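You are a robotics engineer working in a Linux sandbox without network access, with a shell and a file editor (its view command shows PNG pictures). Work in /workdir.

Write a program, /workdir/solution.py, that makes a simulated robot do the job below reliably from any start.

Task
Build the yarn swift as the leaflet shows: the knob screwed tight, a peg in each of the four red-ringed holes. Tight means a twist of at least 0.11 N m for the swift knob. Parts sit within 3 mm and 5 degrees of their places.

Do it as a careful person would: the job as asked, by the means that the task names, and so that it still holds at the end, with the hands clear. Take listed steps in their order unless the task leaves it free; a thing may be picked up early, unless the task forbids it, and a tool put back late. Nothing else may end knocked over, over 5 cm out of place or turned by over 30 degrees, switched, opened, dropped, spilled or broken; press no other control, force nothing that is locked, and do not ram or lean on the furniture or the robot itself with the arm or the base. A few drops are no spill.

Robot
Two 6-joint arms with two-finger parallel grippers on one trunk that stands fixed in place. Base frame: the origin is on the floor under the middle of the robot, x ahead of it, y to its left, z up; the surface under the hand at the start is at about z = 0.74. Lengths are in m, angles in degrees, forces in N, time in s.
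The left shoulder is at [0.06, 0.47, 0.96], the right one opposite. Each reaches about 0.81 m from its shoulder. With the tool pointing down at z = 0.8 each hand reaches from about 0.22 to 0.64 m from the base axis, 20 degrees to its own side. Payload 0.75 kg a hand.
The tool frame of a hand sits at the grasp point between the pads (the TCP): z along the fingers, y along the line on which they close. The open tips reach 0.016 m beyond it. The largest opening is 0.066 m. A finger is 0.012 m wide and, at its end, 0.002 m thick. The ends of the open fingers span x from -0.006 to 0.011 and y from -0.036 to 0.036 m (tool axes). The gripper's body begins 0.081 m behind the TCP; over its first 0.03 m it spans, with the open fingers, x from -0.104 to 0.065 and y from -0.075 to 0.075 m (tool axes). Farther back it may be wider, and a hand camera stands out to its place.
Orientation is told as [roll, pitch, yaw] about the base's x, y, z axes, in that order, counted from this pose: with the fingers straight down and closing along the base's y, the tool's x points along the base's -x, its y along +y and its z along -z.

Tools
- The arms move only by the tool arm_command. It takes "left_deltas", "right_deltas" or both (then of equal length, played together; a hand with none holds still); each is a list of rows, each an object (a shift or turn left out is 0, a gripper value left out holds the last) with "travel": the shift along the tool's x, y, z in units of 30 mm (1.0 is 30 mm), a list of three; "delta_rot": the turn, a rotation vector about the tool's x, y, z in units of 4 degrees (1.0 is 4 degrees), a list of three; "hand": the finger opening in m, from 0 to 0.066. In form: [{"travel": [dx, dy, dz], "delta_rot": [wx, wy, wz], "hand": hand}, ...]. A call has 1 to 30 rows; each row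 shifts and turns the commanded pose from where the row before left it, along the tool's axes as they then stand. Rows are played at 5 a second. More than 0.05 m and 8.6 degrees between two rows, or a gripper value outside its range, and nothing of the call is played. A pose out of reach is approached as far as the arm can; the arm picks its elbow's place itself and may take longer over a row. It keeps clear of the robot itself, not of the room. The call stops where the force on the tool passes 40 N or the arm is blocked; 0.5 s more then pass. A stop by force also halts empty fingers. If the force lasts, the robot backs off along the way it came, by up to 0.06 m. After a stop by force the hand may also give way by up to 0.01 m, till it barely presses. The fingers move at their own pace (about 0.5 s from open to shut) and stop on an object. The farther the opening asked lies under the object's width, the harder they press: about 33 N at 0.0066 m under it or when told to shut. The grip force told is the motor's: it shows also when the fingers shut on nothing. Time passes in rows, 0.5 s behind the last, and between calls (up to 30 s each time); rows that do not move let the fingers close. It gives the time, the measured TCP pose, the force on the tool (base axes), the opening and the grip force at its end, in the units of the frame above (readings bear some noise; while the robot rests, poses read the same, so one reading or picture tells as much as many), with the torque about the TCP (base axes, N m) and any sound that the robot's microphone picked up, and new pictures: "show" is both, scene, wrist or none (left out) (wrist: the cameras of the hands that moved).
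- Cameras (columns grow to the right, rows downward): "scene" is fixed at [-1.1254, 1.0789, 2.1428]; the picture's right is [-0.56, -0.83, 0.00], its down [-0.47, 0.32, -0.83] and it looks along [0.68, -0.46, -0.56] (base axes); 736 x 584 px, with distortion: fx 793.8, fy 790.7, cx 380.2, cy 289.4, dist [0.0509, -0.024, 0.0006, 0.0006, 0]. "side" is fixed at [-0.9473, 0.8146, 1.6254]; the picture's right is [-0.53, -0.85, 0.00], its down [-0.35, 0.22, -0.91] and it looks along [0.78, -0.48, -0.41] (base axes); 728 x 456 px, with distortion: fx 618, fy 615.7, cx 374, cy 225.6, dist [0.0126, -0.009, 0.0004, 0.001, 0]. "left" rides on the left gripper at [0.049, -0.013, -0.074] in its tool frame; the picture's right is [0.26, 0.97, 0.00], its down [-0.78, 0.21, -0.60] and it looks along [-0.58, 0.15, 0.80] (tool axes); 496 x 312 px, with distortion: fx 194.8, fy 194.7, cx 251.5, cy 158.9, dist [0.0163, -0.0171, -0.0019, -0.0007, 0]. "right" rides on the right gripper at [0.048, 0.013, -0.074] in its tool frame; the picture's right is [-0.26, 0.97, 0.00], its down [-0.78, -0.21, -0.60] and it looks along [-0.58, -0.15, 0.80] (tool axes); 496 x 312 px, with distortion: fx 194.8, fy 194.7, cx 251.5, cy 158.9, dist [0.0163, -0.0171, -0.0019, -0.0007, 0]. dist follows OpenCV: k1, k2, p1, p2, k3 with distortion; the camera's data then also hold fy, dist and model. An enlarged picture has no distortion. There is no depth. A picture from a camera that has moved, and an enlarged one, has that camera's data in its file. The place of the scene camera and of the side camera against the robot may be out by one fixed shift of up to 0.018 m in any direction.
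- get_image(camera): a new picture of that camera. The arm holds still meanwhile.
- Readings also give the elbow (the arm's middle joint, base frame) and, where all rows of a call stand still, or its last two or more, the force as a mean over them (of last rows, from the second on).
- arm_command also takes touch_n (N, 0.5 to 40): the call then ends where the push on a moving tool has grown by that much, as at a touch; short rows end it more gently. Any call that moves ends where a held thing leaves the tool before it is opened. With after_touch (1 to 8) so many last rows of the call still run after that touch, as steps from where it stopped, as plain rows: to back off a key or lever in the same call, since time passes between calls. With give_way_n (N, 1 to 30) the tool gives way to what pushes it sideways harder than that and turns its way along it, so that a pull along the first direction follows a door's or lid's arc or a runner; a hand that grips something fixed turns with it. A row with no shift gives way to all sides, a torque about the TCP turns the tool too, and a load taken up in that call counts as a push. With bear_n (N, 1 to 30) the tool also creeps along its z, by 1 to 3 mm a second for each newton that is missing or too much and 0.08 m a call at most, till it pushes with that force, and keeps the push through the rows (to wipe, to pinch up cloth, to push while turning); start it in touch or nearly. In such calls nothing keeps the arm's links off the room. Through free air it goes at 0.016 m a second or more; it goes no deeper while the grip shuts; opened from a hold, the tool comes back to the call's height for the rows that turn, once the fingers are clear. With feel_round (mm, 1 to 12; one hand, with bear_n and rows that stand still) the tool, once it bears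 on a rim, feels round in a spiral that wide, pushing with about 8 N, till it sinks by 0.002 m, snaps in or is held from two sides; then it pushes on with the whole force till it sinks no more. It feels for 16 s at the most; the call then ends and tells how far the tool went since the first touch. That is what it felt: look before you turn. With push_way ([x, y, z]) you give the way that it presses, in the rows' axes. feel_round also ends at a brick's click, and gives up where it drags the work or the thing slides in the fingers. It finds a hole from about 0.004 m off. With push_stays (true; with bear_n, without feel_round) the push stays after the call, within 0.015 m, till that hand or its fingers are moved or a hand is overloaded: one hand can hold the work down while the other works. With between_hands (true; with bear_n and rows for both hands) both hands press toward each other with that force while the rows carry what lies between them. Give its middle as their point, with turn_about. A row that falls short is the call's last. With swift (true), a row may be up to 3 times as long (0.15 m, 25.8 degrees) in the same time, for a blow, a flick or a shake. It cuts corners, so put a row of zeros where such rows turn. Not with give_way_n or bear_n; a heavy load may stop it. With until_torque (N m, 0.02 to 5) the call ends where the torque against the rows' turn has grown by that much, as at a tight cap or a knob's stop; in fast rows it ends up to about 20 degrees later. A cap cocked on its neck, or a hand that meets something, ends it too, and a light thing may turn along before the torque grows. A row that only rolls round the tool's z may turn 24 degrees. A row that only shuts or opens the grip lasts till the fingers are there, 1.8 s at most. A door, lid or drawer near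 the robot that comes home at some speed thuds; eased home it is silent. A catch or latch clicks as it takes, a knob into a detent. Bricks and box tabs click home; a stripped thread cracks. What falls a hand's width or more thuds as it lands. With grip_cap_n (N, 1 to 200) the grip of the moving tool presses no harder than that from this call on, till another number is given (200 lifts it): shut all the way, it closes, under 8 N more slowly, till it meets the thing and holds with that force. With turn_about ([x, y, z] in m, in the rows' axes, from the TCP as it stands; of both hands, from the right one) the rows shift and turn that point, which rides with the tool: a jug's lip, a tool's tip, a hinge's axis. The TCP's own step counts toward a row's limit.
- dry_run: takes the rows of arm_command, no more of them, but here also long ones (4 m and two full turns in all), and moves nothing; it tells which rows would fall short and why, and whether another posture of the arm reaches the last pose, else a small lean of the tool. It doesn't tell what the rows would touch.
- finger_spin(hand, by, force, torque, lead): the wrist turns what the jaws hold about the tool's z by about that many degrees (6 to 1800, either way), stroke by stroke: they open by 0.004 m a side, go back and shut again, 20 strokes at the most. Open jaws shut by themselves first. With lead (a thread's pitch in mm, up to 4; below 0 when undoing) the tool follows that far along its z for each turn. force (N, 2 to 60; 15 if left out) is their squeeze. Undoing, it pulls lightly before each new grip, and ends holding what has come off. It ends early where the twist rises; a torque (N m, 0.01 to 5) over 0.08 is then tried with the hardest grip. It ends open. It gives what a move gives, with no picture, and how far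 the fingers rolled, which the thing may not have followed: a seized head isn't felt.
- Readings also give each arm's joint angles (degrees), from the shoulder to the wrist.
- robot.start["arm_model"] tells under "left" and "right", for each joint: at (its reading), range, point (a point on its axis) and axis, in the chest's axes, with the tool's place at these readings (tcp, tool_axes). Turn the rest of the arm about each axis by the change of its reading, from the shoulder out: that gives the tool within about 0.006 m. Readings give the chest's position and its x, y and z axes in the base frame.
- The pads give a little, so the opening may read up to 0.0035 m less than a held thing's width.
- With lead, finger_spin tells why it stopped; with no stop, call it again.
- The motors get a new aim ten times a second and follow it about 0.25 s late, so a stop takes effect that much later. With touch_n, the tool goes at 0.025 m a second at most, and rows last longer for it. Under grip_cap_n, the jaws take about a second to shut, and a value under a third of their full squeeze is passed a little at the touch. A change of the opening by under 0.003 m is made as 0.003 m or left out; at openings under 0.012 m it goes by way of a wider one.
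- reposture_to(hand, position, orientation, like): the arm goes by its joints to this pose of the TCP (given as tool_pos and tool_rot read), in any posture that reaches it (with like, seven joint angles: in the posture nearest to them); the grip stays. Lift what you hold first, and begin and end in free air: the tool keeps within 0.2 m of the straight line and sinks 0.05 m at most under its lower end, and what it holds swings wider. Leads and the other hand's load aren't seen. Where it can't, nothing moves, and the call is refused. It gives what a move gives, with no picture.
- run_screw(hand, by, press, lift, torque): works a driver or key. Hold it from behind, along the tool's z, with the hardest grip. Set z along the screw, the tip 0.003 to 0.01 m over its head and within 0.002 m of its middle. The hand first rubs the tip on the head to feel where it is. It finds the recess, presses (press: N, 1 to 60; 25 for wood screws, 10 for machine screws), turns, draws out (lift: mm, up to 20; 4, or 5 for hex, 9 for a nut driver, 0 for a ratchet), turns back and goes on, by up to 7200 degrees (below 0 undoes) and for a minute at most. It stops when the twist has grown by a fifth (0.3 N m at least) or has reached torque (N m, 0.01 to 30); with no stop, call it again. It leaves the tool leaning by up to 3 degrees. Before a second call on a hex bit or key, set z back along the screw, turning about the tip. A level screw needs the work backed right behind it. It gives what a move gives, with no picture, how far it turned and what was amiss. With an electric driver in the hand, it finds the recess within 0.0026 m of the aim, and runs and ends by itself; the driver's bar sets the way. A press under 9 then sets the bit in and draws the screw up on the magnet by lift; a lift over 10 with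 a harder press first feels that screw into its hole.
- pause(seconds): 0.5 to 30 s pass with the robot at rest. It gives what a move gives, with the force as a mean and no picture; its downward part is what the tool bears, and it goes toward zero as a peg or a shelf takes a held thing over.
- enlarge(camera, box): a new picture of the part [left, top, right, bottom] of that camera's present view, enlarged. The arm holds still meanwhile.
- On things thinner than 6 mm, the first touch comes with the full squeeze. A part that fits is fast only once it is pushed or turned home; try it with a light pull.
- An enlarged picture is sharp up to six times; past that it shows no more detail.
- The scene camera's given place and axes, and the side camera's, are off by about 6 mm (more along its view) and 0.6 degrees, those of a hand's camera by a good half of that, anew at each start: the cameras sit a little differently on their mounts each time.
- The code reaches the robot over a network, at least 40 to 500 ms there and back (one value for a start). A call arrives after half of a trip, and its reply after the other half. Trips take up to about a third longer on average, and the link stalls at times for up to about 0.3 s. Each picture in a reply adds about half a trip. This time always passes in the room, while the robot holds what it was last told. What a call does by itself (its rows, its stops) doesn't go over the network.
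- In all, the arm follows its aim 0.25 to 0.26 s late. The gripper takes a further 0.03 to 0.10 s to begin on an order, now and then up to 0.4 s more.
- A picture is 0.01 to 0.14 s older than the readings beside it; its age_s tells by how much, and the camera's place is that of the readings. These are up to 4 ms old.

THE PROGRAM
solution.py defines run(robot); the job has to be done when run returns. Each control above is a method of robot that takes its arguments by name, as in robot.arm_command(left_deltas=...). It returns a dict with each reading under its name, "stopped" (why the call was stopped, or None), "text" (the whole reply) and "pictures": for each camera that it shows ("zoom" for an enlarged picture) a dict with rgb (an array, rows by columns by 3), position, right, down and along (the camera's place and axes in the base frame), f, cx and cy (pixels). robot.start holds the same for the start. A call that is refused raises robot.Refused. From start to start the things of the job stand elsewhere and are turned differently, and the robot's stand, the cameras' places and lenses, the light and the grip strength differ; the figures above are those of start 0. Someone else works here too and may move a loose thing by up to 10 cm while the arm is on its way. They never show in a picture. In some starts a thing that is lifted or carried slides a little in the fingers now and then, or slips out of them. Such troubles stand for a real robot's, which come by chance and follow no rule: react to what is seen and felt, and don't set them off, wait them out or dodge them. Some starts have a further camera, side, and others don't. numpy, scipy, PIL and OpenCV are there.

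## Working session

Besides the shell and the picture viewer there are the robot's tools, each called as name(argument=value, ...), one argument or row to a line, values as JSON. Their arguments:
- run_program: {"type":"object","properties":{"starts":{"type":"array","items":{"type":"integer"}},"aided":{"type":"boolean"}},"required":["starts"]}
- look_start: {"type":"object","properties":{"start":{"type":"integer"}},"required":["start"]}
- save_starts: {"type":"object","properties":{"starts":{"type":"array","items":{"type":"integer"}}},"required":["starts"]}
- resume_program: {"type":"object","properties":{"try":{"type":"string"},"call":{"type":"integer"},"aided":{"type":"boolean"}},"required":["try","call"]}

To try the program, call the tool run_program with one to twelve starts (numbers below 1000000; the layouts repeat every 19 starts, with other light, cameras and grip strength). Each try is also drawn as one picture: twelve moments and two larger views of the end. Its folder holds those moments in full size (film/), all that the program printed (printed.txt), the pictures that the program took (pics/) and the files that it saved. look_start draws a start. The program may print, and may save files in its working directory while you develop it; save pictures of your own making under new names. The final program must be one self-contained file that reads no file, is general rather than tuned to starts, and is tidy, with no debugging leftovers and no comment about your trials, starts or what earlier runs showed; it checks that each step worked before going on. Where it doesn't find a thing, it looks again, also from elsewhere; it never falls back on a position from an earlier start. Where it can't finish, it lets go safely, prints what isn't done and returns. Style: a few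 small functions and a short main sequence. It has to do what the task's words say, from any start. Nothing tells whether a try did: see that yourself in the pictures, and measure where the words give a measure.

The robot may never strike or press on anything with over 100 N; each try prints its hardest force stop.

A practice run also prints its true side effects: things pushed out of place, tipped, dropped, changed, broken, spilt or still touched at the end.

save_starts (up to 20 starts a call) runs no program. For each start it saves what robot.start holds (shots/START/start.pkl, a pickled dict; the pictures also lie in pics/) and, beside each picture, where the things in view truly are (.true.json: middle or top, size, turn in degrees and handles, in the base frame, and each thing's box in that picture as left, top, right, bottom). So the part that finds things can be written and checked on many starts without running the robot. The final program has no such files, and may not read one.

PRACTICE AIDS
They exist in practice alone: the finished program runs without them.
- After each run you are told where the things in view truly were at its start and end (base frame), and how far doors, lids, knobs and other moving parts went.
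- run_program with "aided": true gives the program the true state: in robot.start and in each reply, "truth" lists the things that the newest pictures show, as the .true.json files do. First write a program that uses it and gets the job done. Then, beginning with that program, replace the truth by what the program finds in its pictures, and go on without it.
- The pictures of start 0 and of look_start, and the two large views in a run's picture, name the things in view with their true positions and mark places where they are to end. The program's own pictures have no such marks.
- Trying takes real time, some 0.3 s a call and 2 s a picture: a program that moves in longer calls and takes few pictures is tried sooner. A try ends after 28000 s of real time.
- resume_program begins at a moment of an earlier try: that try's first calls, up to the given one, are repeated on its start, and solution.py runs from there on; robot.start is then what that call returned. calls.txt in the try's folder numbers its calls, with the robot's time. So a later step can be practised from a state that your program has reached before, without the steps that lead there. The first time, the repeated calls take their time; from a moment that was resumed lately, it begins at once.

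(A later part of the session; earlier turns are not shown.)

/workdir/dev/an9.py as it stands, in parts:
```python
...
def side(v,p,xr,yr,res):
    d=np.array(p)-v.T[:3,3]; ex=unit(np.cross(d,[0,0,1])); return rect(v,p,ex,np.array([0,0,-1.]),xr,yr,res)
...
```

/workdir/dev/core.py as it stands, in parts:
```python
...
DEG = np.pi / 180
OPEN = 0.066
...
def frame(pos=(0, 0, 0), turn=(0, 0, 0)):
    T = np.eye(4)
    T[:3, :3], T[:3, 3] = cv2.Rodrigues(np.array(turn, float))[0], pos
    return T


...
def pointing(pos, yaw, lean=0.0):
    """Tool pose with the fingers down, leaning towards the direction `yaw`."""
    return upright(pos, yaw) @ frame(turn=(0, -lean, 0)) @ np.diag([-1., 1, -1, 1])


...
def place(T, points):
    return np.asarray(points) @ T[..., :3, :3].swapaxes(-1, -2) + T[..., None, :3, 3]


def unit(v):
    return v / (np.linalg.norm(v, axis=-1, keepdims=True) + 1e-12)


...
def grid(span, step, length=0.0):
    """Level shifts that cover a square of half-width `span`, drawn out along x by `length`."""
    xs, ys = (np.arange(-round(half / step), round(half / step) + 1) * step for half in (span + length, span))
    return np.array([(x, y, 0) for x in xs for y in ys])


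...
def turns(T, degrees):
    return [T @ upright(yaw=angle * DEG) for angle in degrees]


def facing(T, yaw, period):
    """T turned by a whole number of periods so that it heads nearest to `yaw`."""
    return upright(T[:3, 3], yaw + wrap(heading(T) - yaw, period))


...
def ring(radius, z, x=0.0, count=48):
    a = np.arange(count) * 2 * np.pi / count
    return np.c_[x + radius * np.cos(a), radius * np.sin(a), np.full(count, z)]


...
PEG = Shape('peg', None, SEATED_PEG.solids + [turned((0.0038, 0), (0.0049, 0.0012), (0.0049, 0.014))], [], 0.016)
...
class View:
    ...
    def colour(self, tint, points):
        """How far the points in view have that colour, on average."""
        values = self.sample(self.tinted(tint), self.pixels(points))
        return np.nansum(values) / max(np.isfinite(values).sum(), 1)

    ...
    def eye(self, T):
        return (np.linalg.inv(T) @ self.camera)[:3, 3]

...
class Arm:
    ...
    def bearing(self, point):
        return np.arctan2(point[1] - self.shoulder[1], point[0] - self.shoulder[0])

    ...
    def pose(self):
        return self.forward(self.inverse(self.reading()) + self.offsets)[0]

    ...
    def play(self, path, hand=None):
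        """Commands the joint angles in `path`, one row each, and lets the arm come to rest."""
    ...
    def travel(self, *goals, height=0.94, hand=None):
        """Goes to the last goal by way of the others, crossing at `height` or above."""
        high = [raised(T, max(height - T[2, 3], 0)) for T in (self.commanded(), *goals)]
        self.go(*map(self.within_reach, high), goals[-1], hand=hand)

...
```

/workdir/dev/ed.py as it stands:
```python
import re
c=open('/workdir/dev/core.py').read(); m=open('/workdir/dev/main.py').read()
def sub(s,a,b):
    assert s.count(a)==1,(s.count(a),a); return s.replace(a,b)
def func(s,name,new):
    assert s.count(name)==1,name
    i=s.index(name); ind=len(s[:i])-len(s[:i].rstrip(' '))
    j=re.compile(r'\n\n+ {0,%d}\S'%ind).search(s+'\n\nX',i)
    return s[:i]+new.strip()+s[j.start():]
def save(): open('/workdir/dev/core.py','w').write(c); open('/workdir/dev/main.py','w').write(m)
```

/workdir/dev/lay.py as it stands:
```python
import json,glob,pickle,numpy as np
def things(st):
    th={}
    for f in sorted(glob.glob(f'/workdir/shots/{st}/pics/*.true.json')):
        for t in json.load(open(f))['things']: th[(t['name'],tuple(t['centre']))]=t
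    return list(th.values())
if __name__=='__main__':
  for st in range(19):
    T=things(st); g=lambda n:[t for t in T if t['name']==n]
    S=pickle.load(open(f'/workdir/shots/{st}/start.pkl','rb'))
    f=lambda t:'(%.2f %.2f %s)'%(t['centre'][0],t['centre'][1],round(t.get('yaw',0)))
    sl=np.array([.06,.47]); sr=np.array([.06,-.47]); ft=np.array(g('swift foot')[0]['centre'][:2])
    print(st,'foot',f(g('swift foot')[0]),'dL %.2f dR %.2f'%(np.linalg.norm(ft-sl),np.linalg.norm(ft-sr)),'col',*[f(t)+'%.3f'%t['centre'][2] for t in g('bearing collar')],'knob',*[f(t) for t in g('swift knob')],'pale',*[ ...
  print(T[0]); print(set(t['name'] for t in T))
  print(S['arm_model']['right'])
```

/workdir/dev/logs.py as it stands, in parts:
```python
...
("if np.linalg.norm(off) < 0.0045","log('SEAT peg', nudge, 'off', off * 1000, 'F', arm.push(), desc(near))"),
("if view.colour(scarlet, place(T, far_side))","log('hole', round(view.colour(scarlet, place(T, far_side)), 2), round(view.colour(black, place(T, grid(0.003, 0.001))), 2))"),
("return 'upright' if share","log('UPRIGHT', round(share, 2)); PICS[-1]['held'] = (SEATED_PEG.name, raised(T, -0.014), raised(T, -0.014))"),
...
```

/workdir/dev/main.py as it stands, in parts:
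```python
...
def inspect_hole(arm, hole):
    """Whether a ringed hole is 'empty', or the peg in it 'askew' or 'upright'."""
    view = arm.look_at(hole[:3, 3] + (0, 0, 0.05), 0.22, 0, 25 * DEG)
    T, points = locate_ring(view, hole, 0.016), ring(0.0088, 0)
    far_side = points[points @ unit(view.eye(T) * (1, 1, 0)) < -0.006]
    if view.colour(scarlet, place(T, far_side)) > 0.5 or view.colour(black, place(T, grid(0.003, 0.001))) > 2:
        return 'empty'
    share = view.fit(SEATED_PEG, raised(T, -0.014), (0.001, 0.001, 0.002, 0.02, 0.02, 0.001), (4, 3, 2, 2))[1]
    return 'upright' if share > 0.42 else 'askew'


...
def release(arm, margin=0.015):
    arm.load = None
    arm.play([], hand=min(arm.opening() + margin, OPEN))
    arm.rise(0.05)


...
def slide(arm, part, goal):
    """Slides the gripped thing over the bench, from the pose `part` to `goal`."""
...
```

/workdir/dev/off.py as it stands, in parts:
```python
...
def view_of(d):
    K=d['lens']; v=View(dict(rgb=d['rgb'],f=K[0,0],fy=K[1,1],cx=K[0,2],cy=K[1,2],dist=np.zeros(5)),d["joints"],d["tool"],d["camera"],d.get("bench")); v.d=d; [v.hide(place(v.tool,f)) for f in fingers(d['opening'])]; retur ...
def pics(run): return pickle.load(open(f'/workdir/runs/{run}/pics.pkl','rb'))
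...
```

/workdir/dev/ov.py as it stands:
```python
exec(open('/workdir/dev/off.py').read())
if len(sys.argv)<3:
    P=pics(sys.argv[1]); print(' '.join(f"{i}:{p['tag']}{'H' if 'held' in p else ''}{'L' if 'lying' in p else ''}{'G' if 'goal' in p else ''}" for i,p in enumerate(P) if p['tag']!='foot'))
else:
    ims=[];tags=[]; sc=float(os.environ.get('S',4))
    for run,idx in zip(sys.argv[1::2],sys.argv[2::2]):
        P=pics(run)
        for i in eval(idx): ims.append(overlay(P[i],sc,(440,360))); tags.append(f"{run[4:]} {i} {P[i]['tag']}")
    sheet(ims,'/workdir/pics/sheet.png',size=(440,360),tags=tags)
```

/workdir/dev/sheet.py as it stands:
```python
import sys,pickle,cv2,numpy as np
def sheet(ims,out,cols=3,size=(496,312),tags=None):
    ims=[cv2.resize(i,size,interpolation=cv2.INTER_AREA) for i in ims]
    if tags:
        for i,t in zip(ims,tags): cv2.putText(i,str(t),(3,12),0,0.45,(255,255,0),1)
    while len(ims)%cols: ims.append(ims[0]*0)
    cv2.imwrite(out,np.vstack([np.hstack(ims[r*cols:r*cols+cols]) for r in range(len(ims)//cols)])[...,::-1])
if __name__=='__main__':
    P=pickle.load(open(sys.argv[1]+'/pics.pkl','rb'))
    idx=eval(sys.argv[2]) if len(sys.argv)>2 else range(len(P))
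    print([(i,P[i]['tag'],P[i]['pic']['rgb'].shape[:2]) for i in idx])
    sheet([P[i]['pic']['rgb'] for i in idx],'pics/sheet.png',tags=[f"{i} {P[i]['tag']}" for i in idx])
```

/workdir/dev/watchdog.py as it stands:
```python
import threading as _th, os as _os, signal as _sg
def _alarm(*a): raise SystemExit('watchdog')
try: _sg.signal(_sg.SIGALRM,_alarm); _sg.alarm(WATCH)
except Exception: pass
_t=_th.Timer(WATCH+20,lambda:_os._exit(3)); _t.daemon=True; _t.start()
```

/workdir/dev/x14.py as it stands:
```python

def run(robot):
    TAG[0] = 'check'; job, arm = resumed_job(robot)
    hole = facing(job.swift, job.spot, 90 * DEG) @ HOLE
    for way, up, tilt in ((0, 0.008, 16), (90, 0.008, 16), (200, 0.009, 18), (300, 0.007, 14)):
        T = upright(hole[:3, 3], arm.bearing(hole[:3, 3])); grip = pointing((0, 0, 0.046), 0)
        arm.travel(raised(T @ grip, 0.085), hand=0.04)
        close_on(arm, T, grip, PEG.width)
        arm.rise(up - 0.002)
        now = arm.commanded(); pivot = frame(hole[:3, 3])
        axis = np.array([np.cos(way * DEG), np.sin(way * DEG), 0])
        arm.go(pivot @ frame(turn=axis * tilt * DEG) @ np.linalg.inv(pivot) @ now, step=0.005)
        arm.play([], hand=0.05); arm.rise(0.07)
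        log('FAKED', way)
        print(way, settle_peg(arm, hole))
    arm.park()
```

View /workdir/runs/044_start77/film.png

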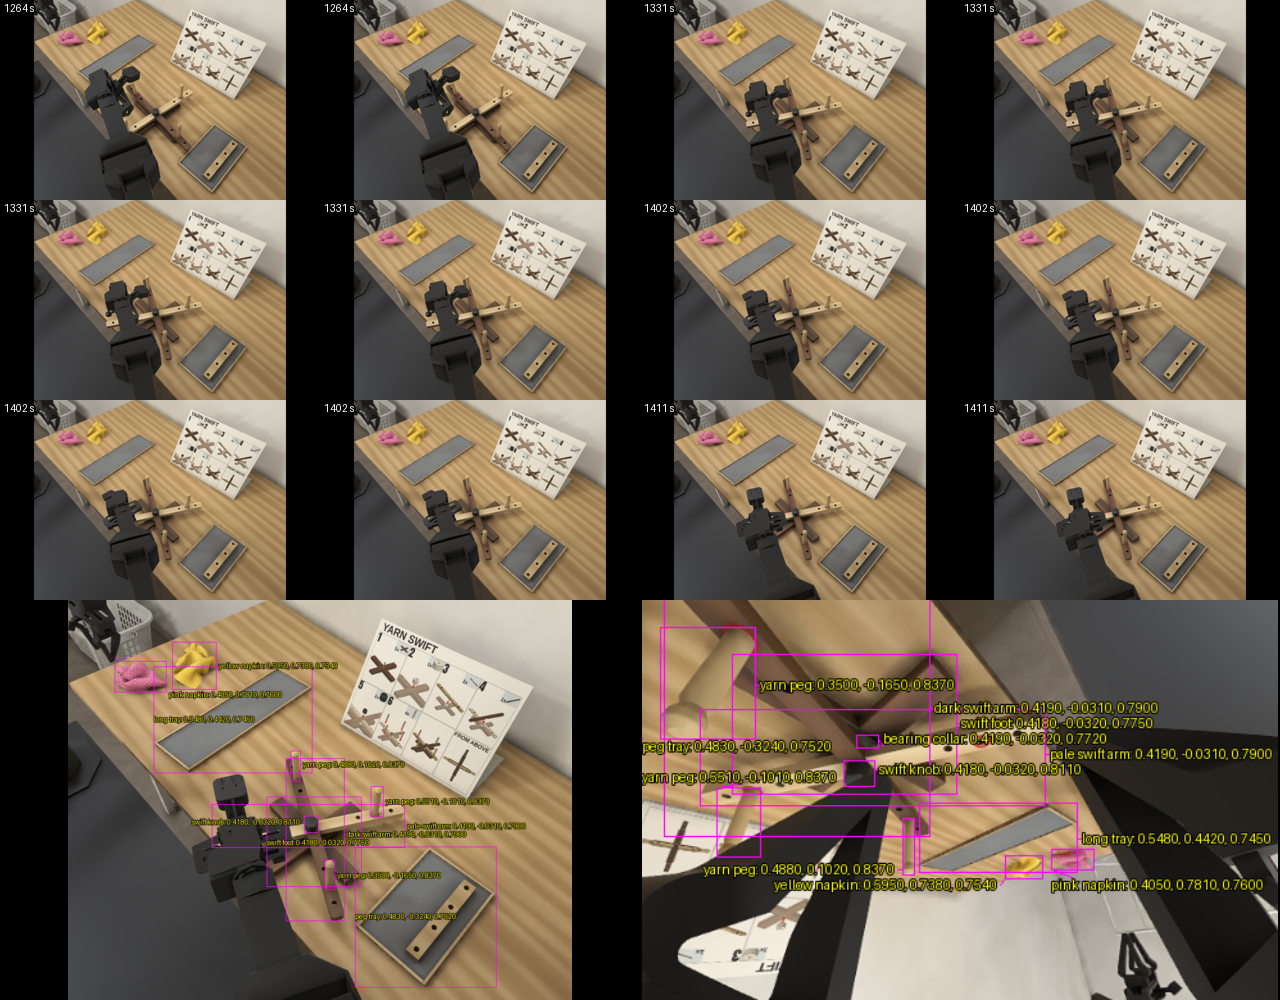

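```bash
cd /workdir && cat > /tmp/e1.py <<'EOF'
exec(open('/workdir/dev/ed.py').read())
m=func(m,'def settle_peg(','''
def settle_peg(arm, hole):
    """Tells how the peg in a hole stands. One that is wedged askew is first nudged upright, so that it drops home."""
    state, grip = inspect_hole(arm, hole), pointing((0.003, 0, 0.04), 0)
    if state != 'askew':
        return state
    for T in turns(facing(hole, arm.bearing(hole[:3, 3]) - 45 * DEG, 90 * DEG), (0, 90)):
        arm.travel(T @ frame((-0.045, 0, 0)) @ grip, hand=OPEN)     # from the side, clear of the peg's head
        slide(arm, arm.pose(), T @ grip)
        arm.play([], hand=PEG.width + 0.004)
        release(arm, OPEN)
    return inspect_hole(arm, hole)
''')
save()
EOF
python3 /tmp/e1.py; python3 dev/logs.py 3000 st x11 x14
```

```text
(no output)
```

resume_program(
  try="034_start77",
  call=767,
)

```text
start 77: the program crashed; ended at 1429 s after 101 calls; force stops 0; side effects: none; picture: runs/045_start77/film.png
truly, at the start (base frame, m): swift foot middle [0.507, 0.117, 0.775], turned -79.0 degrees; bearing collar middle [0.531, -0.304, 0.756], turned -66.0 degrees; pale swift arm middle [0.551, 0.409, 0.754], turned 6.0 degrees; dark swift arm middle [0.545, 0.475, 0.754], turned 6.0 degrees; yarn peg middle [0.392, -0.366, 0.803], turned -86.0 degrees; yarn peg middle [0.452, -0.361, 0.803], turned -86.0 degrees; yarn peg middle [0.511, -0.357, 0.803], turned -86.0 degrees; yarn peg middle [0.571, -0.353, 0.803], turned -86.0 degrees; swift knob middle [0.529, -0.174, 0.751], turned 52.0 degrees; peg tray middle [0.479, -0.324, 0.752], turned -86.0 degrees
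truly, at the end (base frame, m): swift foot middle [0.419, -0.032, 0.775], turned -92.0 degrees; bearing collar middle [0.419, -0.032, 0.772], turned 145.0 degrees; pale swift arm middle [0.419, -0.032, 0.79], turned -5.0 degrees; dark swift arm middle [0.419, -0.032, 0.79], turned -95.0 degrees; yarn peg middle [0.407, -0.181, 0.837], turned -60.0 degrees; yarn peg middle [0.569, -0.045, 0.837], turned 29.0 degrees; yarn peg middle [0.431, 0.118, 0.837], turned 119.0 degrees; yarn peg middle [0.291, 0.035, 0.748], turned -100.0 degrees; swift knob middle [0.419, -0.032, 0.811], turned 12.0 degrees; pink napkin middle [0.405, 0.781, 0.76], its own corners [[0.402, 0.769, 0.74], [0.391, 0.727, 0.741], [0.465, 0.724, 0.741], [0.428, 0.856, 0.741]], 20% lying open; long tray middle [0.548, 0.442, 0.745], turned -84.0 degrees; peg tray middle [0.483, -0.324, 0.752], turned -86.0 degrees; yellow napkin middle [0.595, 0.738, 0.754], its own corners [[0.655, 0.829, 0.752], [0.606, 0.774, 0.741], [0.524, 0.628, 0.742], [0.568, 0.803, 0.741]], 29% lying open
0 upright
90 empty
Traceback (most recent call last):
  File "solution.py", line 1196, in run
    try: _run(robot); log('END', round(time.time() - T0))
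         ~~~~^^^^^^^
  File "solution.py", line 1185, in run
    close_on(arm, T, grip, PEG.width)
    ~~~~~~~~^^^^^^^^^^^^^^^^^^^^^^^^^
  File "solution.py", line 776, in close_on
    raise Trouble('the fingers have missed')
<run_path>.Trouble: the fingers have missed
```

```bash
cd /workdir && awk '/FAKED 0/,0' runs/045_start77/log.txt | cut -c1-180 | grep -v '^   r 1 1' | head -70; python3 dev/ov.py 045_start77; S=3 python3 dev/ov.py 045_start77 "[1,2,3,4]"
```

```text
FAKED 0
   r 8 1318.0 at [227.3 -91.4 955.5] yaw 65.2 tilt [ -9.4 -20.3] lag [  0.3  -2.9 -10.4] [ 0.4 -1.2 -0.  -0.5 -0.7  1. ] F [2.3, 6.1, -0.2] open 0.0655  
ring 0.43 [270.8 -21.4 797.9] yaw -2.6 tilt [0. 0.]
hole 0.0 0.58
UPRIGHT 0.24
   r 22 1323.6 at [227.2 -24.7 835.8] yaw -2.4 tilt [0.1 0.4] lag [-0.6 -4.2 -2.1] [ 0.1  0.3 -1.   0.1  0.3  0.2] F [0.0, 0.2, 2.2] open 0.0655  
   r 6 1326.0 at [270.8 -28.2 836.7] yaw -2.6 tilt [0.2 0.8] lag [-1.9 -5.7 -6.2] [ 0.   0.  -1.4  0.1  0.6 -0. ] F [-2.5, -5.2, -0.1] open 0.0655  
   r 2 1327.4 at [273.9 -22.  836.5] yaw -2.6 tilt [0.2 0.7] lag [-0.7 -5.1 -6.4] [ 0.1 -0.1 -1.2  0.1  0.6  0.1] F [-3.6, -6.8, -0.1] open 0.0657  
   r 0 1329.9 at [272.1 -21.9 836.5] yaw -2.6 tilt [0.3 1. ] lag [-1.3 -4.4 -6.4] [ 0.  -0.4 -0.7  0.1  0.  -0.1] F [-1.8, -4.4, 1.1] open 0.0203  
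   r 0 1331.5 at [272.2 -22.1 836.6] yaw -2.6 tilt [0.4 1.1] lag [-1.3 -4.6 -6.3] [ 0.1 -0.4 -0.6  0.1 -0.2 -0. ] F [0.9, 1.3, 0.1] open 0.066  
   r 9 1335.5 at [273.4 -20.8 888.2] yaw -2.5 tilt [0.4 0.9] lag [ -2.1  -5.8 -20.7] [ 0.1 -1.8 -1.  -0.   0.2  0.1] F [0.7, 1.3, -3.6] open 0.066  
   r 21 1340.7 at [266.2 -64.9 834.5] yaw 87.6 tilt [0.3 0.7] lag [-1.7 -0.5 -3.4] [-0.2 -0.6  0.3  0.  -0.5 -0. ] F [0.0, 1.4, 3.7] open 0.066  
   r 6 1342.8 at [269.5 -23.9 836.2] yaw 87.6 tilt [0.4 1. ] lag [-0.3 -4.5 -6.7] [ 0.2 -0.5 -0.5  0.  -0.   0.3] F [-2.7, -5.8, -0.2] open 0.066  
   r 2 1344.2 at [270.2 -20.3 836.4] yaw 87.6 tilt [0.3 1. ] lag [ 0.  -5.3 -6.5] [ 0.2 -0.3 -0.8  0.1  0.1  0.5] F [-2.4, -6.6, -0.8] open 0.066  
   r 0 1346.6 at [268.5 -18.3 835.9] yaw 87.1 tilt [0.3 0.9] lag [-1.3 -4.2 -7. ] [ 0.  -0.4 -0.7  0.1  0.1 -0.1] F [-1.2, -3.5, 0.0] open 0.0203  
   r 0 1347.9 at [268.3 -18.3 835.9] yaw 87.0 tilt [0.3 0.8] lag [-1.6 -4.1 -7.1] [ 0.  -0.4 -0.8  0.1  0.3 -0.2] F [-1.2, -1.1, 1.0] open 0.066  
   r 9 1351.9 at [270.2 -16.5 886.3] yaw 86.9 tilt [0.3 0.9] lag [ -1.4  -5.4 -22. ] [ 0.1 -2.1 -0.7  0.1  0.   0. ] F [0.4, 2.3, -2.9] open 0.066  
   r 14 1355.7 at [226.5 -91.9 954.7] yaw 64.9 tilt [ -9.7 -20.6] lag [ -0.5  -3.4 -11.2] [ 0.1 -1.  -0.6 -0.1  0.   0.2] F [1.2, 1.2, -2.0] open 0.066  
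ring 0.3 [269.8 -15.4 797.9] yaw -2.6 tilt [0. 0.]
hole 0.0 0.93
UPRIGHT 0.74
   r 8 1358.6 at [266.6 -25.8 921.4] yaw 64.9 tilt [0.3 1.1] lag [-3.2 -3.4 -7.5] [-0.2 -0.3 -1.   0.2  0.1 -0.3] F [-2.6, -5.8, -0.5] open 0.04  
   r 0 1382.1 at [267.8 -22.7 841.2] yaw 65.0 tilt [0.2 0.1] lag [-2.9 -2.8 -4.3] [-0.2 -0.2 -0.6 -0.   0.  -0.1] F [-0.1, 1.6, 1.9] open 0.0129  
   r 2 1384.6 at [267.8 -22.7 848.3] yaw 64.9 tilt [ 0.  -0.1] lag [ -3.3  -6.9 -20.9] [-0.1 -1.9 -1.   0.1  0.3 -0.2] F [0.8, 1.5, -3.8] open 0.0129  
   r 32 1392.6 at [288.1 -19.3 859.5] yaw 63.8 tilt [15.  -1.3] lag [-2.5 -3.5 -6.5] [-0.2 -0.3 -0.8  0.5  0.2 -0.4] F [-3.6, -5.5, 0.3] open 0.0127  
   r 0 1394.2 at [288.3 -18.7 860.3] yaw 63.9 tilt [15.  -1.4] lag [-2.3 -2.9 -5.7] [-0.2 -0.3 -0.6  0.4  0.  -0.3] F [2.2, 3.6, 1.1] open 0.0498  
   r 12 1398.8 at [289.4 -16.2 931.1] yaw 63.6 tilt [14.9 -1.8] lag [ -2.4  -3.1 -22.8] [-0.  -1.7 -1.5 -0.1  0.7 -0.2] F [0.2, 3.1, -3.2] open 0.0498  
FAKED 90
   r 14 1402.6 at [226.6 -89.5 954.6] yaw 64.8 tilt [ -9.7 -20.6] lag [ -0.5  -1.  -11.3] [-0.  -1.4 -0.2  0.1 -0.  -0.2] F [2.3, 5.5, -0.2] open 0.0658  
ring 0.81 [270.8 -15.4 797.9] yaw -2.6 tilt [0. 0.]
hole 0.5 2.2
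   r 8 1405.5 at [266.  -26.6 922.9] yaw 64.9 tilt [0.3 1.3] lag [-3.8 -4.2 -6. ] [-0.3 -0.1 -1.1  0.3 -0.1 -0.4] F [-3.1, -5.7, -0.3] open 0.0398  
   r 0 1428.9 at [269.8 -23.4 841.9] yaw 64.9 tilt [-0.2 -0.2] lag [-2.1 -2.6 -4.1] [-0.2 -0.2 -0.5  0.2 -0.1 -0.4] F [-0.7, -1.4, 1.5] open 0.0  
0:checkL 1:checkHL 2:checkHL 3:checkLTraceback (most recent call last):
  File "/workdir/dev/ov.py", line 8, in <module>
    for i in eval(idx): ims.append(overlay(P[i],sc,(440,360))); tags.append(f"{run[4:]} {i} {P[i]['tag']}")
                                           ~^^^
IndexError: list index out of range
```

View /workdir/pics/sheet.png

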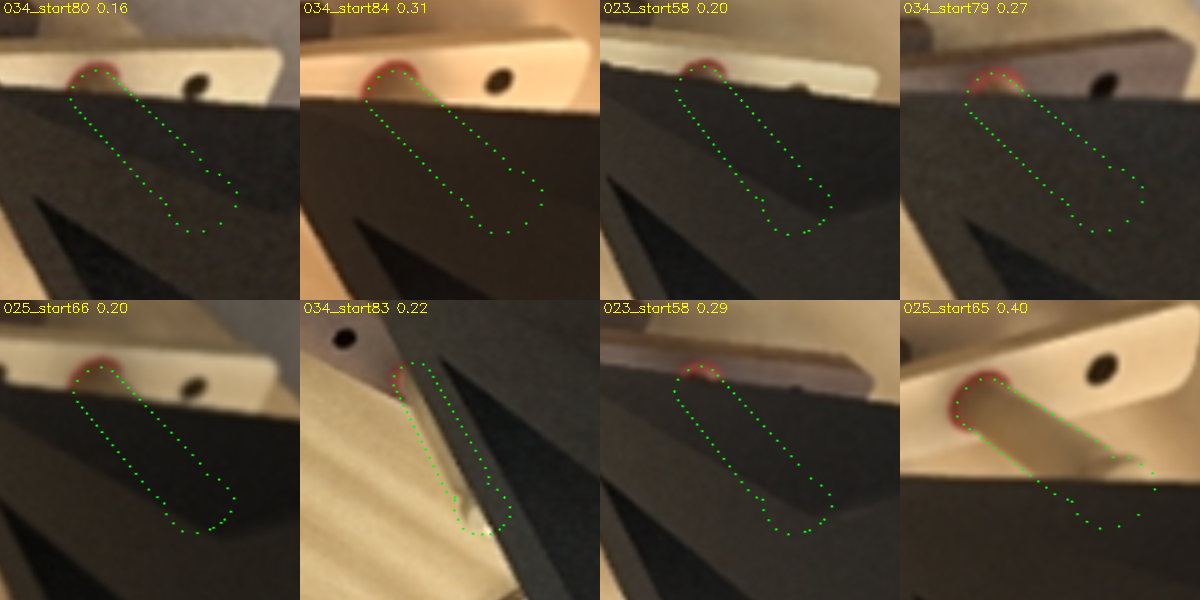

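```bash
cd /workdir && S=6 python3 dev/ov.py 045_start77 "[1,2,3]"
```

```text
(no output)
```

View /workdir/pics/sheet.png

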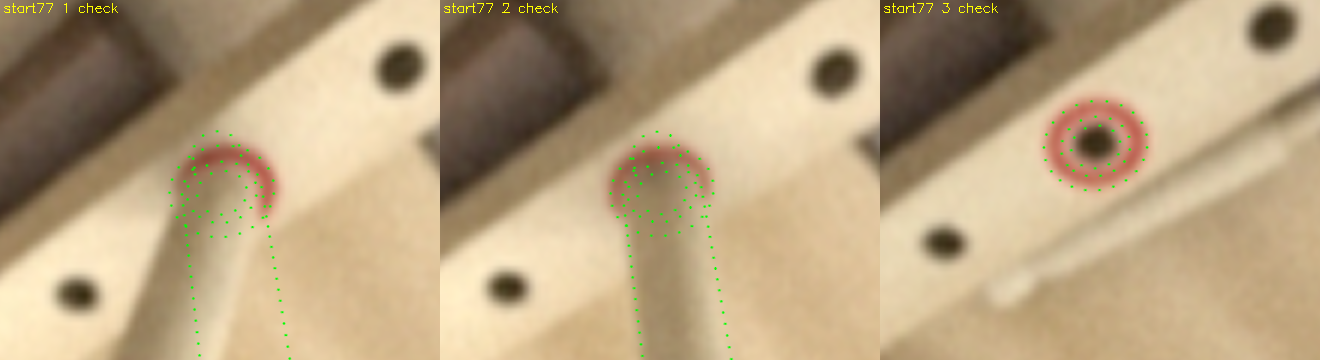

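```bash
cd /workdir && cat > dev/t37.py <<'EOF'
exec(open('/workdir/dev/off.py').read())
def meas(v,T):
    p=ring(0.0088,0); far=p[p@unit(v.eye(T)*(1,1,0))<-0.006]
    return round(float(v.colour(scarlet,place(T,far))),2),round(float(v.colour(black,place(T,grid(0.003,0.001)))),2)
full,empty=[],[]
for run in sorted(r.split('/')[-1] for k in sys.argv[1:] for r in glob.glob(f'/workdir/runs/{k}_*')):
    P=pics(run)
    for i,d in enumerate(P):
        if d.get('lying',[0])[0]=='red ring' and d['opening']>0.06: full.append(meas(view_of(d),d['lying'][1])+(run,i))
        if d['tag']=='knob' and d.get('lying',[0])[0]=='foot' and d['opening']>0.06 and i==[k for k,e in enumerate(P) if e['tag']=='knob'][0]:
            v=view_of(d); sw=d['lying'][1]
            for a in range(0,360,3):
                pass
for name,rows in (('full',full),):
    A=np.array([r[:2] for r in rows]); print(name,len(A)); print(np.percentile(A,[0,2,10,50,90,98,100],axis=0).T); print(sorted(rows)[-8:]); print(sorted(rows,key=lambda r:r[1])[-8:])
EOF
python3 dev/t37.py 023 025 034 026
```

```text
full 4
[[0.18 0.23 0.41 0.98 1.   1.   1.  ]
 [2.36 2.46 2.87 4.21 4.72 4.84 4.87]]
[(0.18, 4.87, '034_start80', 71), (0.96, 2.36, '034_start82', 72), (1.0, 4.06, '026_start13', 69), (1.0, 4.37, '026_start12', 61)]
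[(0.96, 2.36, '034_start82', 72), (1.0, 4.06, '026_start13', 69), (1.0, 4.37, '026_start12', 61), (0.18, 4.87, '034_start80', 71)]
```

```bash
cd /workdir && grep -n "def peg_stands" -A12 dev/main_v9.py; python3 dev/ov.py 034_start76 | tr ' ' '\n' | tail -32 | tr '\n' ' '; grep -v '^   ' runs/034_start76/log.txt | tail -22 | cut -c1-150
```

```text
333:def peg_stands(view, hole):
334-    """A peg in the hole hides the side of the ring that faces away from the camera."""
335-    T, points = locate_ring(view, hole, 0.016), ring(0.0088, 0)
336-    return view.colour(scarlet, place(T, points[points @ unit(view.eye(T) * (1, 1, 0)) < -0.006])) < 0.2
337-
338-
339-def put_in_ring(arm, near):
340-    """Puts the peg in the hand into the ringed hole near `near`. The arm of the swift gives a little under it."""
341-    carry(arm, raised(near, 0.045))
342-    for nudge in (0, -0.0015, 0.0015, 0):
343-        arm.go(raised(near, 0.03) @ np.linalg.inv(arm.held), step=0.012)
344-        view = in_hand(arm)
345-        T = view.fit(RING, locate_ring(view, near, 0.03), (0.005, 0.005, 0.0002, 0.002, 0.002, 0.002), (4, 3, 2, 2))[0]
75:peg 3L 76:peg 3L 77:peg 3L 78:peg 3H 79:peg 3HLG 80:peg 3HL 81:peg 3L 82:peg 4L 83:peg 4L 84:peg 4L 85:peg 4L 86:peg 4L 87:peg 4H 88:peg 4HLG 89:peg 4HL 90:peg 4L ring 0.6 [ 367.5 -170.   797.8] yaw 68.1 tilt [0. 0.]
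== peg 4 483.8 1316.8 1550
lying swift 0.61 [427.  -31.6 781.9] yaw 156.5 tilt [ 0. -0.]
foot at 0.5 0.56 [427.6 -31.6 740. ] yaw -112.1 tilt [-0.  0.] [0.6 0.  0. ]
by -88.5
lying swift 0.42 [427.  -33.7 782. ] yaw 66.1 tilt [-0.1 -0.1]
foot at 0.39 0.51 [427.9 -31.8 740. ] yaw 158.1 tilt [-0.  0.] [0.9 1.9 0. ]
by 2.0
lying swift 0.5 [418.1 -28.  782. ] yaw -21.6 tilt [-0.   0.1]
foot at 0.2 0.23 [418.1 -28.1 740. ] yaw -21.1 tilt [-0. -0.] [ 0.  -0.1  0. ]
by 0.5
tray 0.84 [ 468.5 -318.6  740. ] yaw 4.0 tilt [ 0. -0.]
grip [ 560.8 -347.2  810. ] yaw 93.8 tilt [  1.  -14.8] 6.0
racked 0.55 [-0.45  1.92]
held peg 0.46 [-0.15  0.09  0.63] [-0.01  0.    0.  ] [16.1  0.1 56.8]
held peg 0.66 [-0.47 -0.31 -0.9 ] [-0.86  0.   -0.01] [16.8 -0.2 57.5]
ring 0.68 [ 373.8 -172.4  798. ] yaw 68.4 tilt [0. 0.]
held peg 0.56 [ 0.59  0.21 -0.39] [ 0.44 -0.   -0.  ] [16.3 -0.  58.1]
ring 0.29 [ 369.1 -174.2  793. ] yaw 68.3 tilt [0.6 0.1]
SEAT peg 0 off [-2.23  0.19] F -1.4 [ 374.1 -172.2  797.9] yaw 68.4 tilt [0. 0.]
ring 0.6 [ 370.1 -172.2  797.9] yaw 68.4 tilt [0. 0.]
END 1798
```

```bash
cd /workdir && cat > dev/t37.py <<'EOF'
exec(open('/workdir/dev/off.py').read())
def meas(v,T):
    p=ring(0.0088,0); far=p[p@unit(v.eye(T)*(1,1,0))<-0.006]
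    return round(float(v.colour(scarlet,place(T,far))),2),round(float(v.colour(black,place(T,grid(0.003,0.001)))),2),round(float(v.colour(scarlet,place(T,p))),2)
rows=[]
for run in sorted(r.split('/')[-1] for k in sys.argv[1:] for r in glob.glob(f'/workdir/runs/{k}_*')):
    try: P=pics(run)
    except Exception: continue
    for i,d in enumerate(P):
        if d.get('lying',[0])[0]=='red ring' and d['opening']>0.025: rows.append(meas(view_of(d),d['lying'][1])+(run,i))
A=np.array([r[:3] for r in rows]); print(len(A)); print(np.percentile(A,[0,2,10,50,90,98,100],axis=0).T)
for r in sorted(rows,key=lambda r:r[0]+r[1]/4)[-22:]: print(r)
EOF
python3 dev/t37.py 023 025 034 026 041 042 044 045
```

```text
169
[[ 0.    0.    0.    0.    0.    0.41  1.  ]
 [-0.03  0.12  0.32  0.78  1.34  2.83  4.87]
 [ 0.    0.24  0.5   0.57  0.6   0.78  1.  ]]
(0.0, 1.32, 0.57, '042_start77', 8)
(0.0, 1.33, 0.59, '025_start75', 74)
(0.0, 1.33, 0.59, '026_start12', 70)
(0.0, 1.34, 0.52, '041_start77', 7)
(0.0, 1.34, 0.24, '042_start77', 6)
(0.0, 1.35, 0.58, '023_start60', 56)
(0.0, 1.37, 0.58, '034_start82', 86)
(0.0, 1.39, 0.59, '025_start61', 79)
(0.0, 1.4, 0.6, '025_start61', 63)
(0.0, 1.42, 0.55, '041_start77', 14)
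(0.0, 1.43, 0.6, '025_start71', 68)
(0.0, 1.44, 0.57, '025_start73', 89)
(0.0, 1.53, 0.58, '025_start64', 59)
(0.0, 1.62, 0.58, '025_start64', 75)
(0.03, 1.67, 0.6, '042_start77', 3)
(0.07, 1.76, 0.66, '042_start77', 4)
(0.25, 3.09, 0.77, '034_start80', 69)
(0.5, 2.2, 0.72, '045_start77', 3)
(0.18, 4.87, 0.79, '034_start80', 71)
(0.96, 2.36, 0.96, '034_start82', 72)
(1.0, 4.06, 1.0, '026_start13', 69)
(1.0, 4.37, 1.0, '026_start12', 61)
```

```bash
cd /workdir && cat > /tmp/e1.py <<'EOF'
exec(open('/workdir/dev/ed.py').read())
m=sub(m,"if view.colour(scarlet, place(T, far_side)) > 0.5 or view.colour(black, place(T, grid(0.003, 0.001))) > 2:","if 3 * view.colour(scarlet, place(T, far_side)) + view.colour(black, place(T, grid(0.003, 0.001))) > 2.8:")
m=sub(m,'''    """Whether a ringed hole is 'empty', or the peg in it 'askew' or 'upright'."""''','''    """Whether a ringed hole is 'empty', or its peg 'askew' or 'upright'. A peg hides the hole and the ring's far side."""''')
save()
s=open('/workdir/dev/logs.py').read()
s=sub(s,'("if view.colour(scarlet, place(T, far_side))"','("if 3 * view.colour(scarlet, place(T, far_side))"')
open('/workdir/dev/logs.py','w').write(s)
EOF
python3 /tmp/e1.py; sed -i 's/for way, up, tilt in .*/for way, up, tilt in ((180, 0.008, 15), (90, 0.002, 13), (240, 0.007, 14), (320, 0.006, 14), (130, 0.004, 14)):/' dev/x14.py; python3 dev/logs.py 3000 st x11 x14
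```

```text
(no output)
```

resume_program(
  try="034_start77",
  call=767,
)

```text
start 77: the program crashed; ended at 1348 s after 56 calls; force stops 0; side effects: none; picture: runs/046_start77/film.png
truly, at the start (base frame, m): swift foot middle [0.507, 0.117, 0.775], turned -79.0 degrees; bearing collar middle [0.531, -0.304, 0.756], turned -66.0 degrees; pale swift arm middle [0.551, 0.409, 0.754], turned 6.0 degrees; dark swift arm middle [0.545, 0.475, 0.754], turned 6.0 degrees; yarn peg middle [0.392, -0.366, 0.803], turned -86.0 degrees; yarn peg middle [0.452, -0.361, 0.803], turned -86.0 degrees; yarn peg middle [0.511, -0.357, 0.803], turned -86.0 degrees; yarn peg middle [0.571, -0.353, 0.803], turned -86.0 degrees; swift knob middle [0.529, -0.174, 0.751], turned 52.0 degrees; peg tray middle [0.479, -0.324, 0.752], turned -86.0 degrees
truly, at the end (base frame, m): swift foot middle [0.418, -0.032, 0.775], turned -92.0 degrees; bearing collar middle [0.419, -0.032, 0.772], turned 145.0 degrees; pale swift arm middle [0.419, -0.031, 0.79], turned -4.0 degrees; dark swift arm middle [0.419, -0.031, 0.79], turned -93.0 degrees; yarn peg middle [0.41, -0.181, 0.837], turned -59.0 degrees; yarn peg middle [0.568, -0.043, 0.837], turned 29.0 degrees; yarn peg middle [0.427, 0.119, 0.837], turned 120.0 degrees; yarn peg middle [0.274, 0.042, 0.748], turned 178.0 degrees; swift knob middle [0.418, -0.032, 0.811], turned 13.0 degrees; pink napkin middle [0.405, 0.781, 0.76], its own corners [[0.402, 0.769, 0.74], [0.391, 0.727, 0.741], [0.465, 0.724, 0.741], [0.428, 0.856, 0.741]], 20% lying open; long tray middle [0.548, 0.442, 0.745], turned -84.0 degrees; peg tray middle [0.483, -0.324, 0.752], turned -86.0 degrees; yellow napkin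 middle [0.595, 0.738, 0.754], its own corners [[0.655, 0.829, 0.752], [0.606, 0.774, 0.741], [0.524, 0.628, 0.742], [0.568, 0.803, 0.741]], 29% lying open
180 empty
Traceback (most recent call last):
  File "solution.py", line 1196, in run
    try: _run(robot); log('END', round(time.time() - T0))
         ~~~~^^^^^^^
  File "solution.py", line 1185, in run
    close_on(arm, T, grip, PEG.width)
    ~~~~~~~~^^^^^^^^^^^^^^^^^^^^^^^^^
  File "solution.py", line 776, in close_on
    raise Trouble('the fingers have missed')
<run_path>.Trouble: the fingers have missed
```

```bash
cd /workdir && cut -c1-150 runs/046_start77/log.txt | grep -v '^   r 1 1' | head -16; sed -i 's/for way, up, tilt in .*/for way, up, tilt in ((180, 0.002, 13), (320, 0.005, 15), (240, 0.002, 14), (40, 0.002, 13), (130, 0.002, 11)):/' dev/x14.py; python3 dev/logs.py 3000 st x11 x14
```

```text
   r 22 1272.2 at [ 360.9  -69.2 1015.1] yaw 50.5 tilt [-1.2 -1.3] lag [-1.2 -1.5 -8. ] [-0.  -0.4 -0.7  0.1 -0.  -0.2] F [-5.0, -6.3, -3.1] open 0.06
lying swift 0.53 [419.6 -29.3 781.9] yaw 87.4 tilt [0.1 0.2]
foot at 0.62 0.62 [419.6 -29.2 740. ] yaw 178.6 tilt [0. 0.] [0.  0.1 0. ]
   r 8 1276.3 at [268.8 -23.5 926.2] yaw 64.8 tilt [0.3 0.6] lag [-1.  -1.  -2.8] [-0.1 -0.3 -0.  -0.  -0.3 -0.2] F [0.3, -0.4, 2.7] open 0.0396  
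   r 0 1302.1 at [270.7 -20.7 840.9] yaw 65.0 tilt [ 0.1 -0.1] lag [-2.  -1.9 -5.3] [-0.1 -0.5 -0.1 -0.1 -0.2  0.1] F [0.8, 2.0, 2.6] open 0.0147  
   r 2 1304.6 at [270.9 -19.8 848.3] yaw 65.0 tilt [ 0.2 -0.2] lag [ -3.1  -6.1 -20.7] [ 0.  -2.1 -0.6 -0.1 -0.   0. ] F [0.3, 2.4, -4.2] open 0.0147 
   r 26 1310.8 at [272.9   1.2 856.9] yaw 66.0 tilt [-0.7 13. ] lag [-1.1 -3.2 -7.5] [ 0.  -0.3 -1.  -0.   0.5  0.2] F [-3.3, -10.3, -0.4] open 0.0147
   r 0 1312.5 at [272.8   0.4 855.4] yaw 66.0 tilt [-0.7 13.1] lag [-1.2 -3.9 -9. ] [ 0.  -0.3 -1.4 -0.   0.7  0.2] F [0.0, 2.1, -0.4] open 0.0496  
   r 12 1317.0 at [271.8  -3.2 927.2] yaw 65.9 tilt [-0.7 12.8] lag [ -0.8  -3.2 -23.3] [ 0.1 -2.  -1.2 -0.1  0.4  0. ] F [0.9, 1.6, -3.2] open 0.0496
FAKED 180
   r 12 1320.4 at [226.  -91.2 955.1] yaw 65.2 tilt [ -9.4 -20.3] lag [ -1.   -2.6 -10.8] [ 0.1 -1.2 -0.2 -0.3 -0.6  0.7] F [3.0, 5.4, 0.3] open 0.065
ring 0.85 [269.8 -17.5 797.9] yaw -2.6 tilt [0. 0.]
hole 0.77 2.03
   r 8 1323.3 at [266.8 -27.1 922.6] yaw 64.8 tilt [0.5 1. ] lag [-3.  -4.7 -6.3] [-0.1  0.  -1.3 -0.   0.1 -0.2] F [-1.6, -5.3, 1.1] open 0.0398  
   r 0 1348.0 at [269.4 -23.3 842.1] yaw 64.8 tilt [-0.   0.1] lag [-1.  -2.7 -4.8] [-0.  -0.4 -0.2  0.1 -0.2  0. ] F [-1.1, -1.5, 1.7] open 0.0  
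```

resume_program(
  try="034_start77",
  call=767,
)

```text
start 77: the program ran to its end; ended at 1653 s after 225 calls; force stops 0; side effects: none; picture: runs/047_start77/film.png
truly, at the start (base frame, m): swift foot middle [0.507, 0.117, 0.775], turned -79.0 degrees; bearing collar middle [0.531, -0.304, 0.756], turned -66.0 degrees; pale swift arm middle [0.551, 0.409, 0.754], turned 6.0 degrees; dark swift arm middle [0.545, 0.475, 0.754], turned 6.0 degrees; yarn peg middle [0.392, -0.366, 0.803], turned -86.0 degrees; yarn peg middle [0.452, -0.361, 0.803], turned -86.0 degrees; yarn peg middle [0.511, -0.357, 0.803], turned -86.0 degrees; yarn peg middle [0.571, -0.353, 0.803], turned -86.0 degrees; swift knob middle [0.529, -0.174, 0.751], turned 52.0 degrees; peg tray middle [0.479, -0.324, 0.752], turned -86.0 degrees
truly, at the end (base frame, m): swift foot middle [0.418, -0.032, 0.775], turned -92.0 degrees; bearing collar middle [0.419, -0.032, 0.772], turned 145.0 degrees; pale swift arm middle [0.418, -0.031, 0.79], turned -5.0 degrees; dark swift arm middle [0.418, -0.031, 0.79], turned -95.0 degrees; yarn peg middle [0.405, -0.181, 0.837], turned -61.0 degrees; yarn peg middle [0.567, -0.045, 0.837], turned 29.0 degrees; yarn peg middle [0.432, 0.118, 0.837], turned 118.0 degrees; yarn peg middle [0.302, 0.052, 0.748], turned -89.0 degrees; swift knob middle [0.418, -0.032, 0.811], turned 13.0 degrees; pink napkin middle [0.405, 0.781, 0.76], its own corners [[0.402, 0.769, 0.74], [0.391, 0.727, 0.741], [0.465, 0.724, 0.741], [0.428, 0.856, 0.741]], 20% lying open; long tray middle [0.548, 0.442, 0.745], turned -84.0 degrees; peg tray middle [0.483, -0.324, 0.752], turned -86.0 degrees; yellow napkin middle [0.595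, 0.738, 0.754], its own corners [[0.655, 0.829, 0.752], [0.606, 0.774, 0.741], [0.524, 0.628, 0.742], [0.568, 0.803, 0.741]], 29% lying open
180 upright
320 upright
240 upright
40 upright
130 empty
```

```bash
cd /workdir && grep -v '^   ' runs/047_start77/log.txt | cut -c1-150 | grep -v ^ring
```

```text
lying swift 0.54 [419.6 -29.3 782. ] yaw 87.4 tilt [0.1 0.2]
foot at 0.62 0.62 [419.6 -29.2 740. ] yaw 178.6 tilt [0. 0.] [0.  0.1 0. ]
FAKED 180
hole 0.0 1.19
UPRIGHT 0.29
hole 0.0 0.88
UPRIGHT 0.68
FAKED 320
hole 0.0 0.97
UPRIGHT 0.24
hole 0.0 0.96
UPRIGHT 0.66
FAKED 240
hole 0.02 1.2
UPRIGHT 0.29
hole 0.0 1.16
UPRIGHT 0.77
FAKED 40
hole 0.0 0.88
UPRIGHT 0.32
hole 0.0 0.95
UPRIGHT 0.73
FAKED 130
hole 0.65 2.11
END 379
```

```bash
cd /workdir; cp dev/core.py dev/core_v10.py; cp dev/main.py dev/main_v10.py; python3 dev/logs.py 3000 && timeout 500 python3 dev/mock3.py 0 17 | grep -v slow; python3 dev/logs.py 14000
```

```text
0 ok 719 calls 16.6 s
17 ok 718 calls 19.9 s
```

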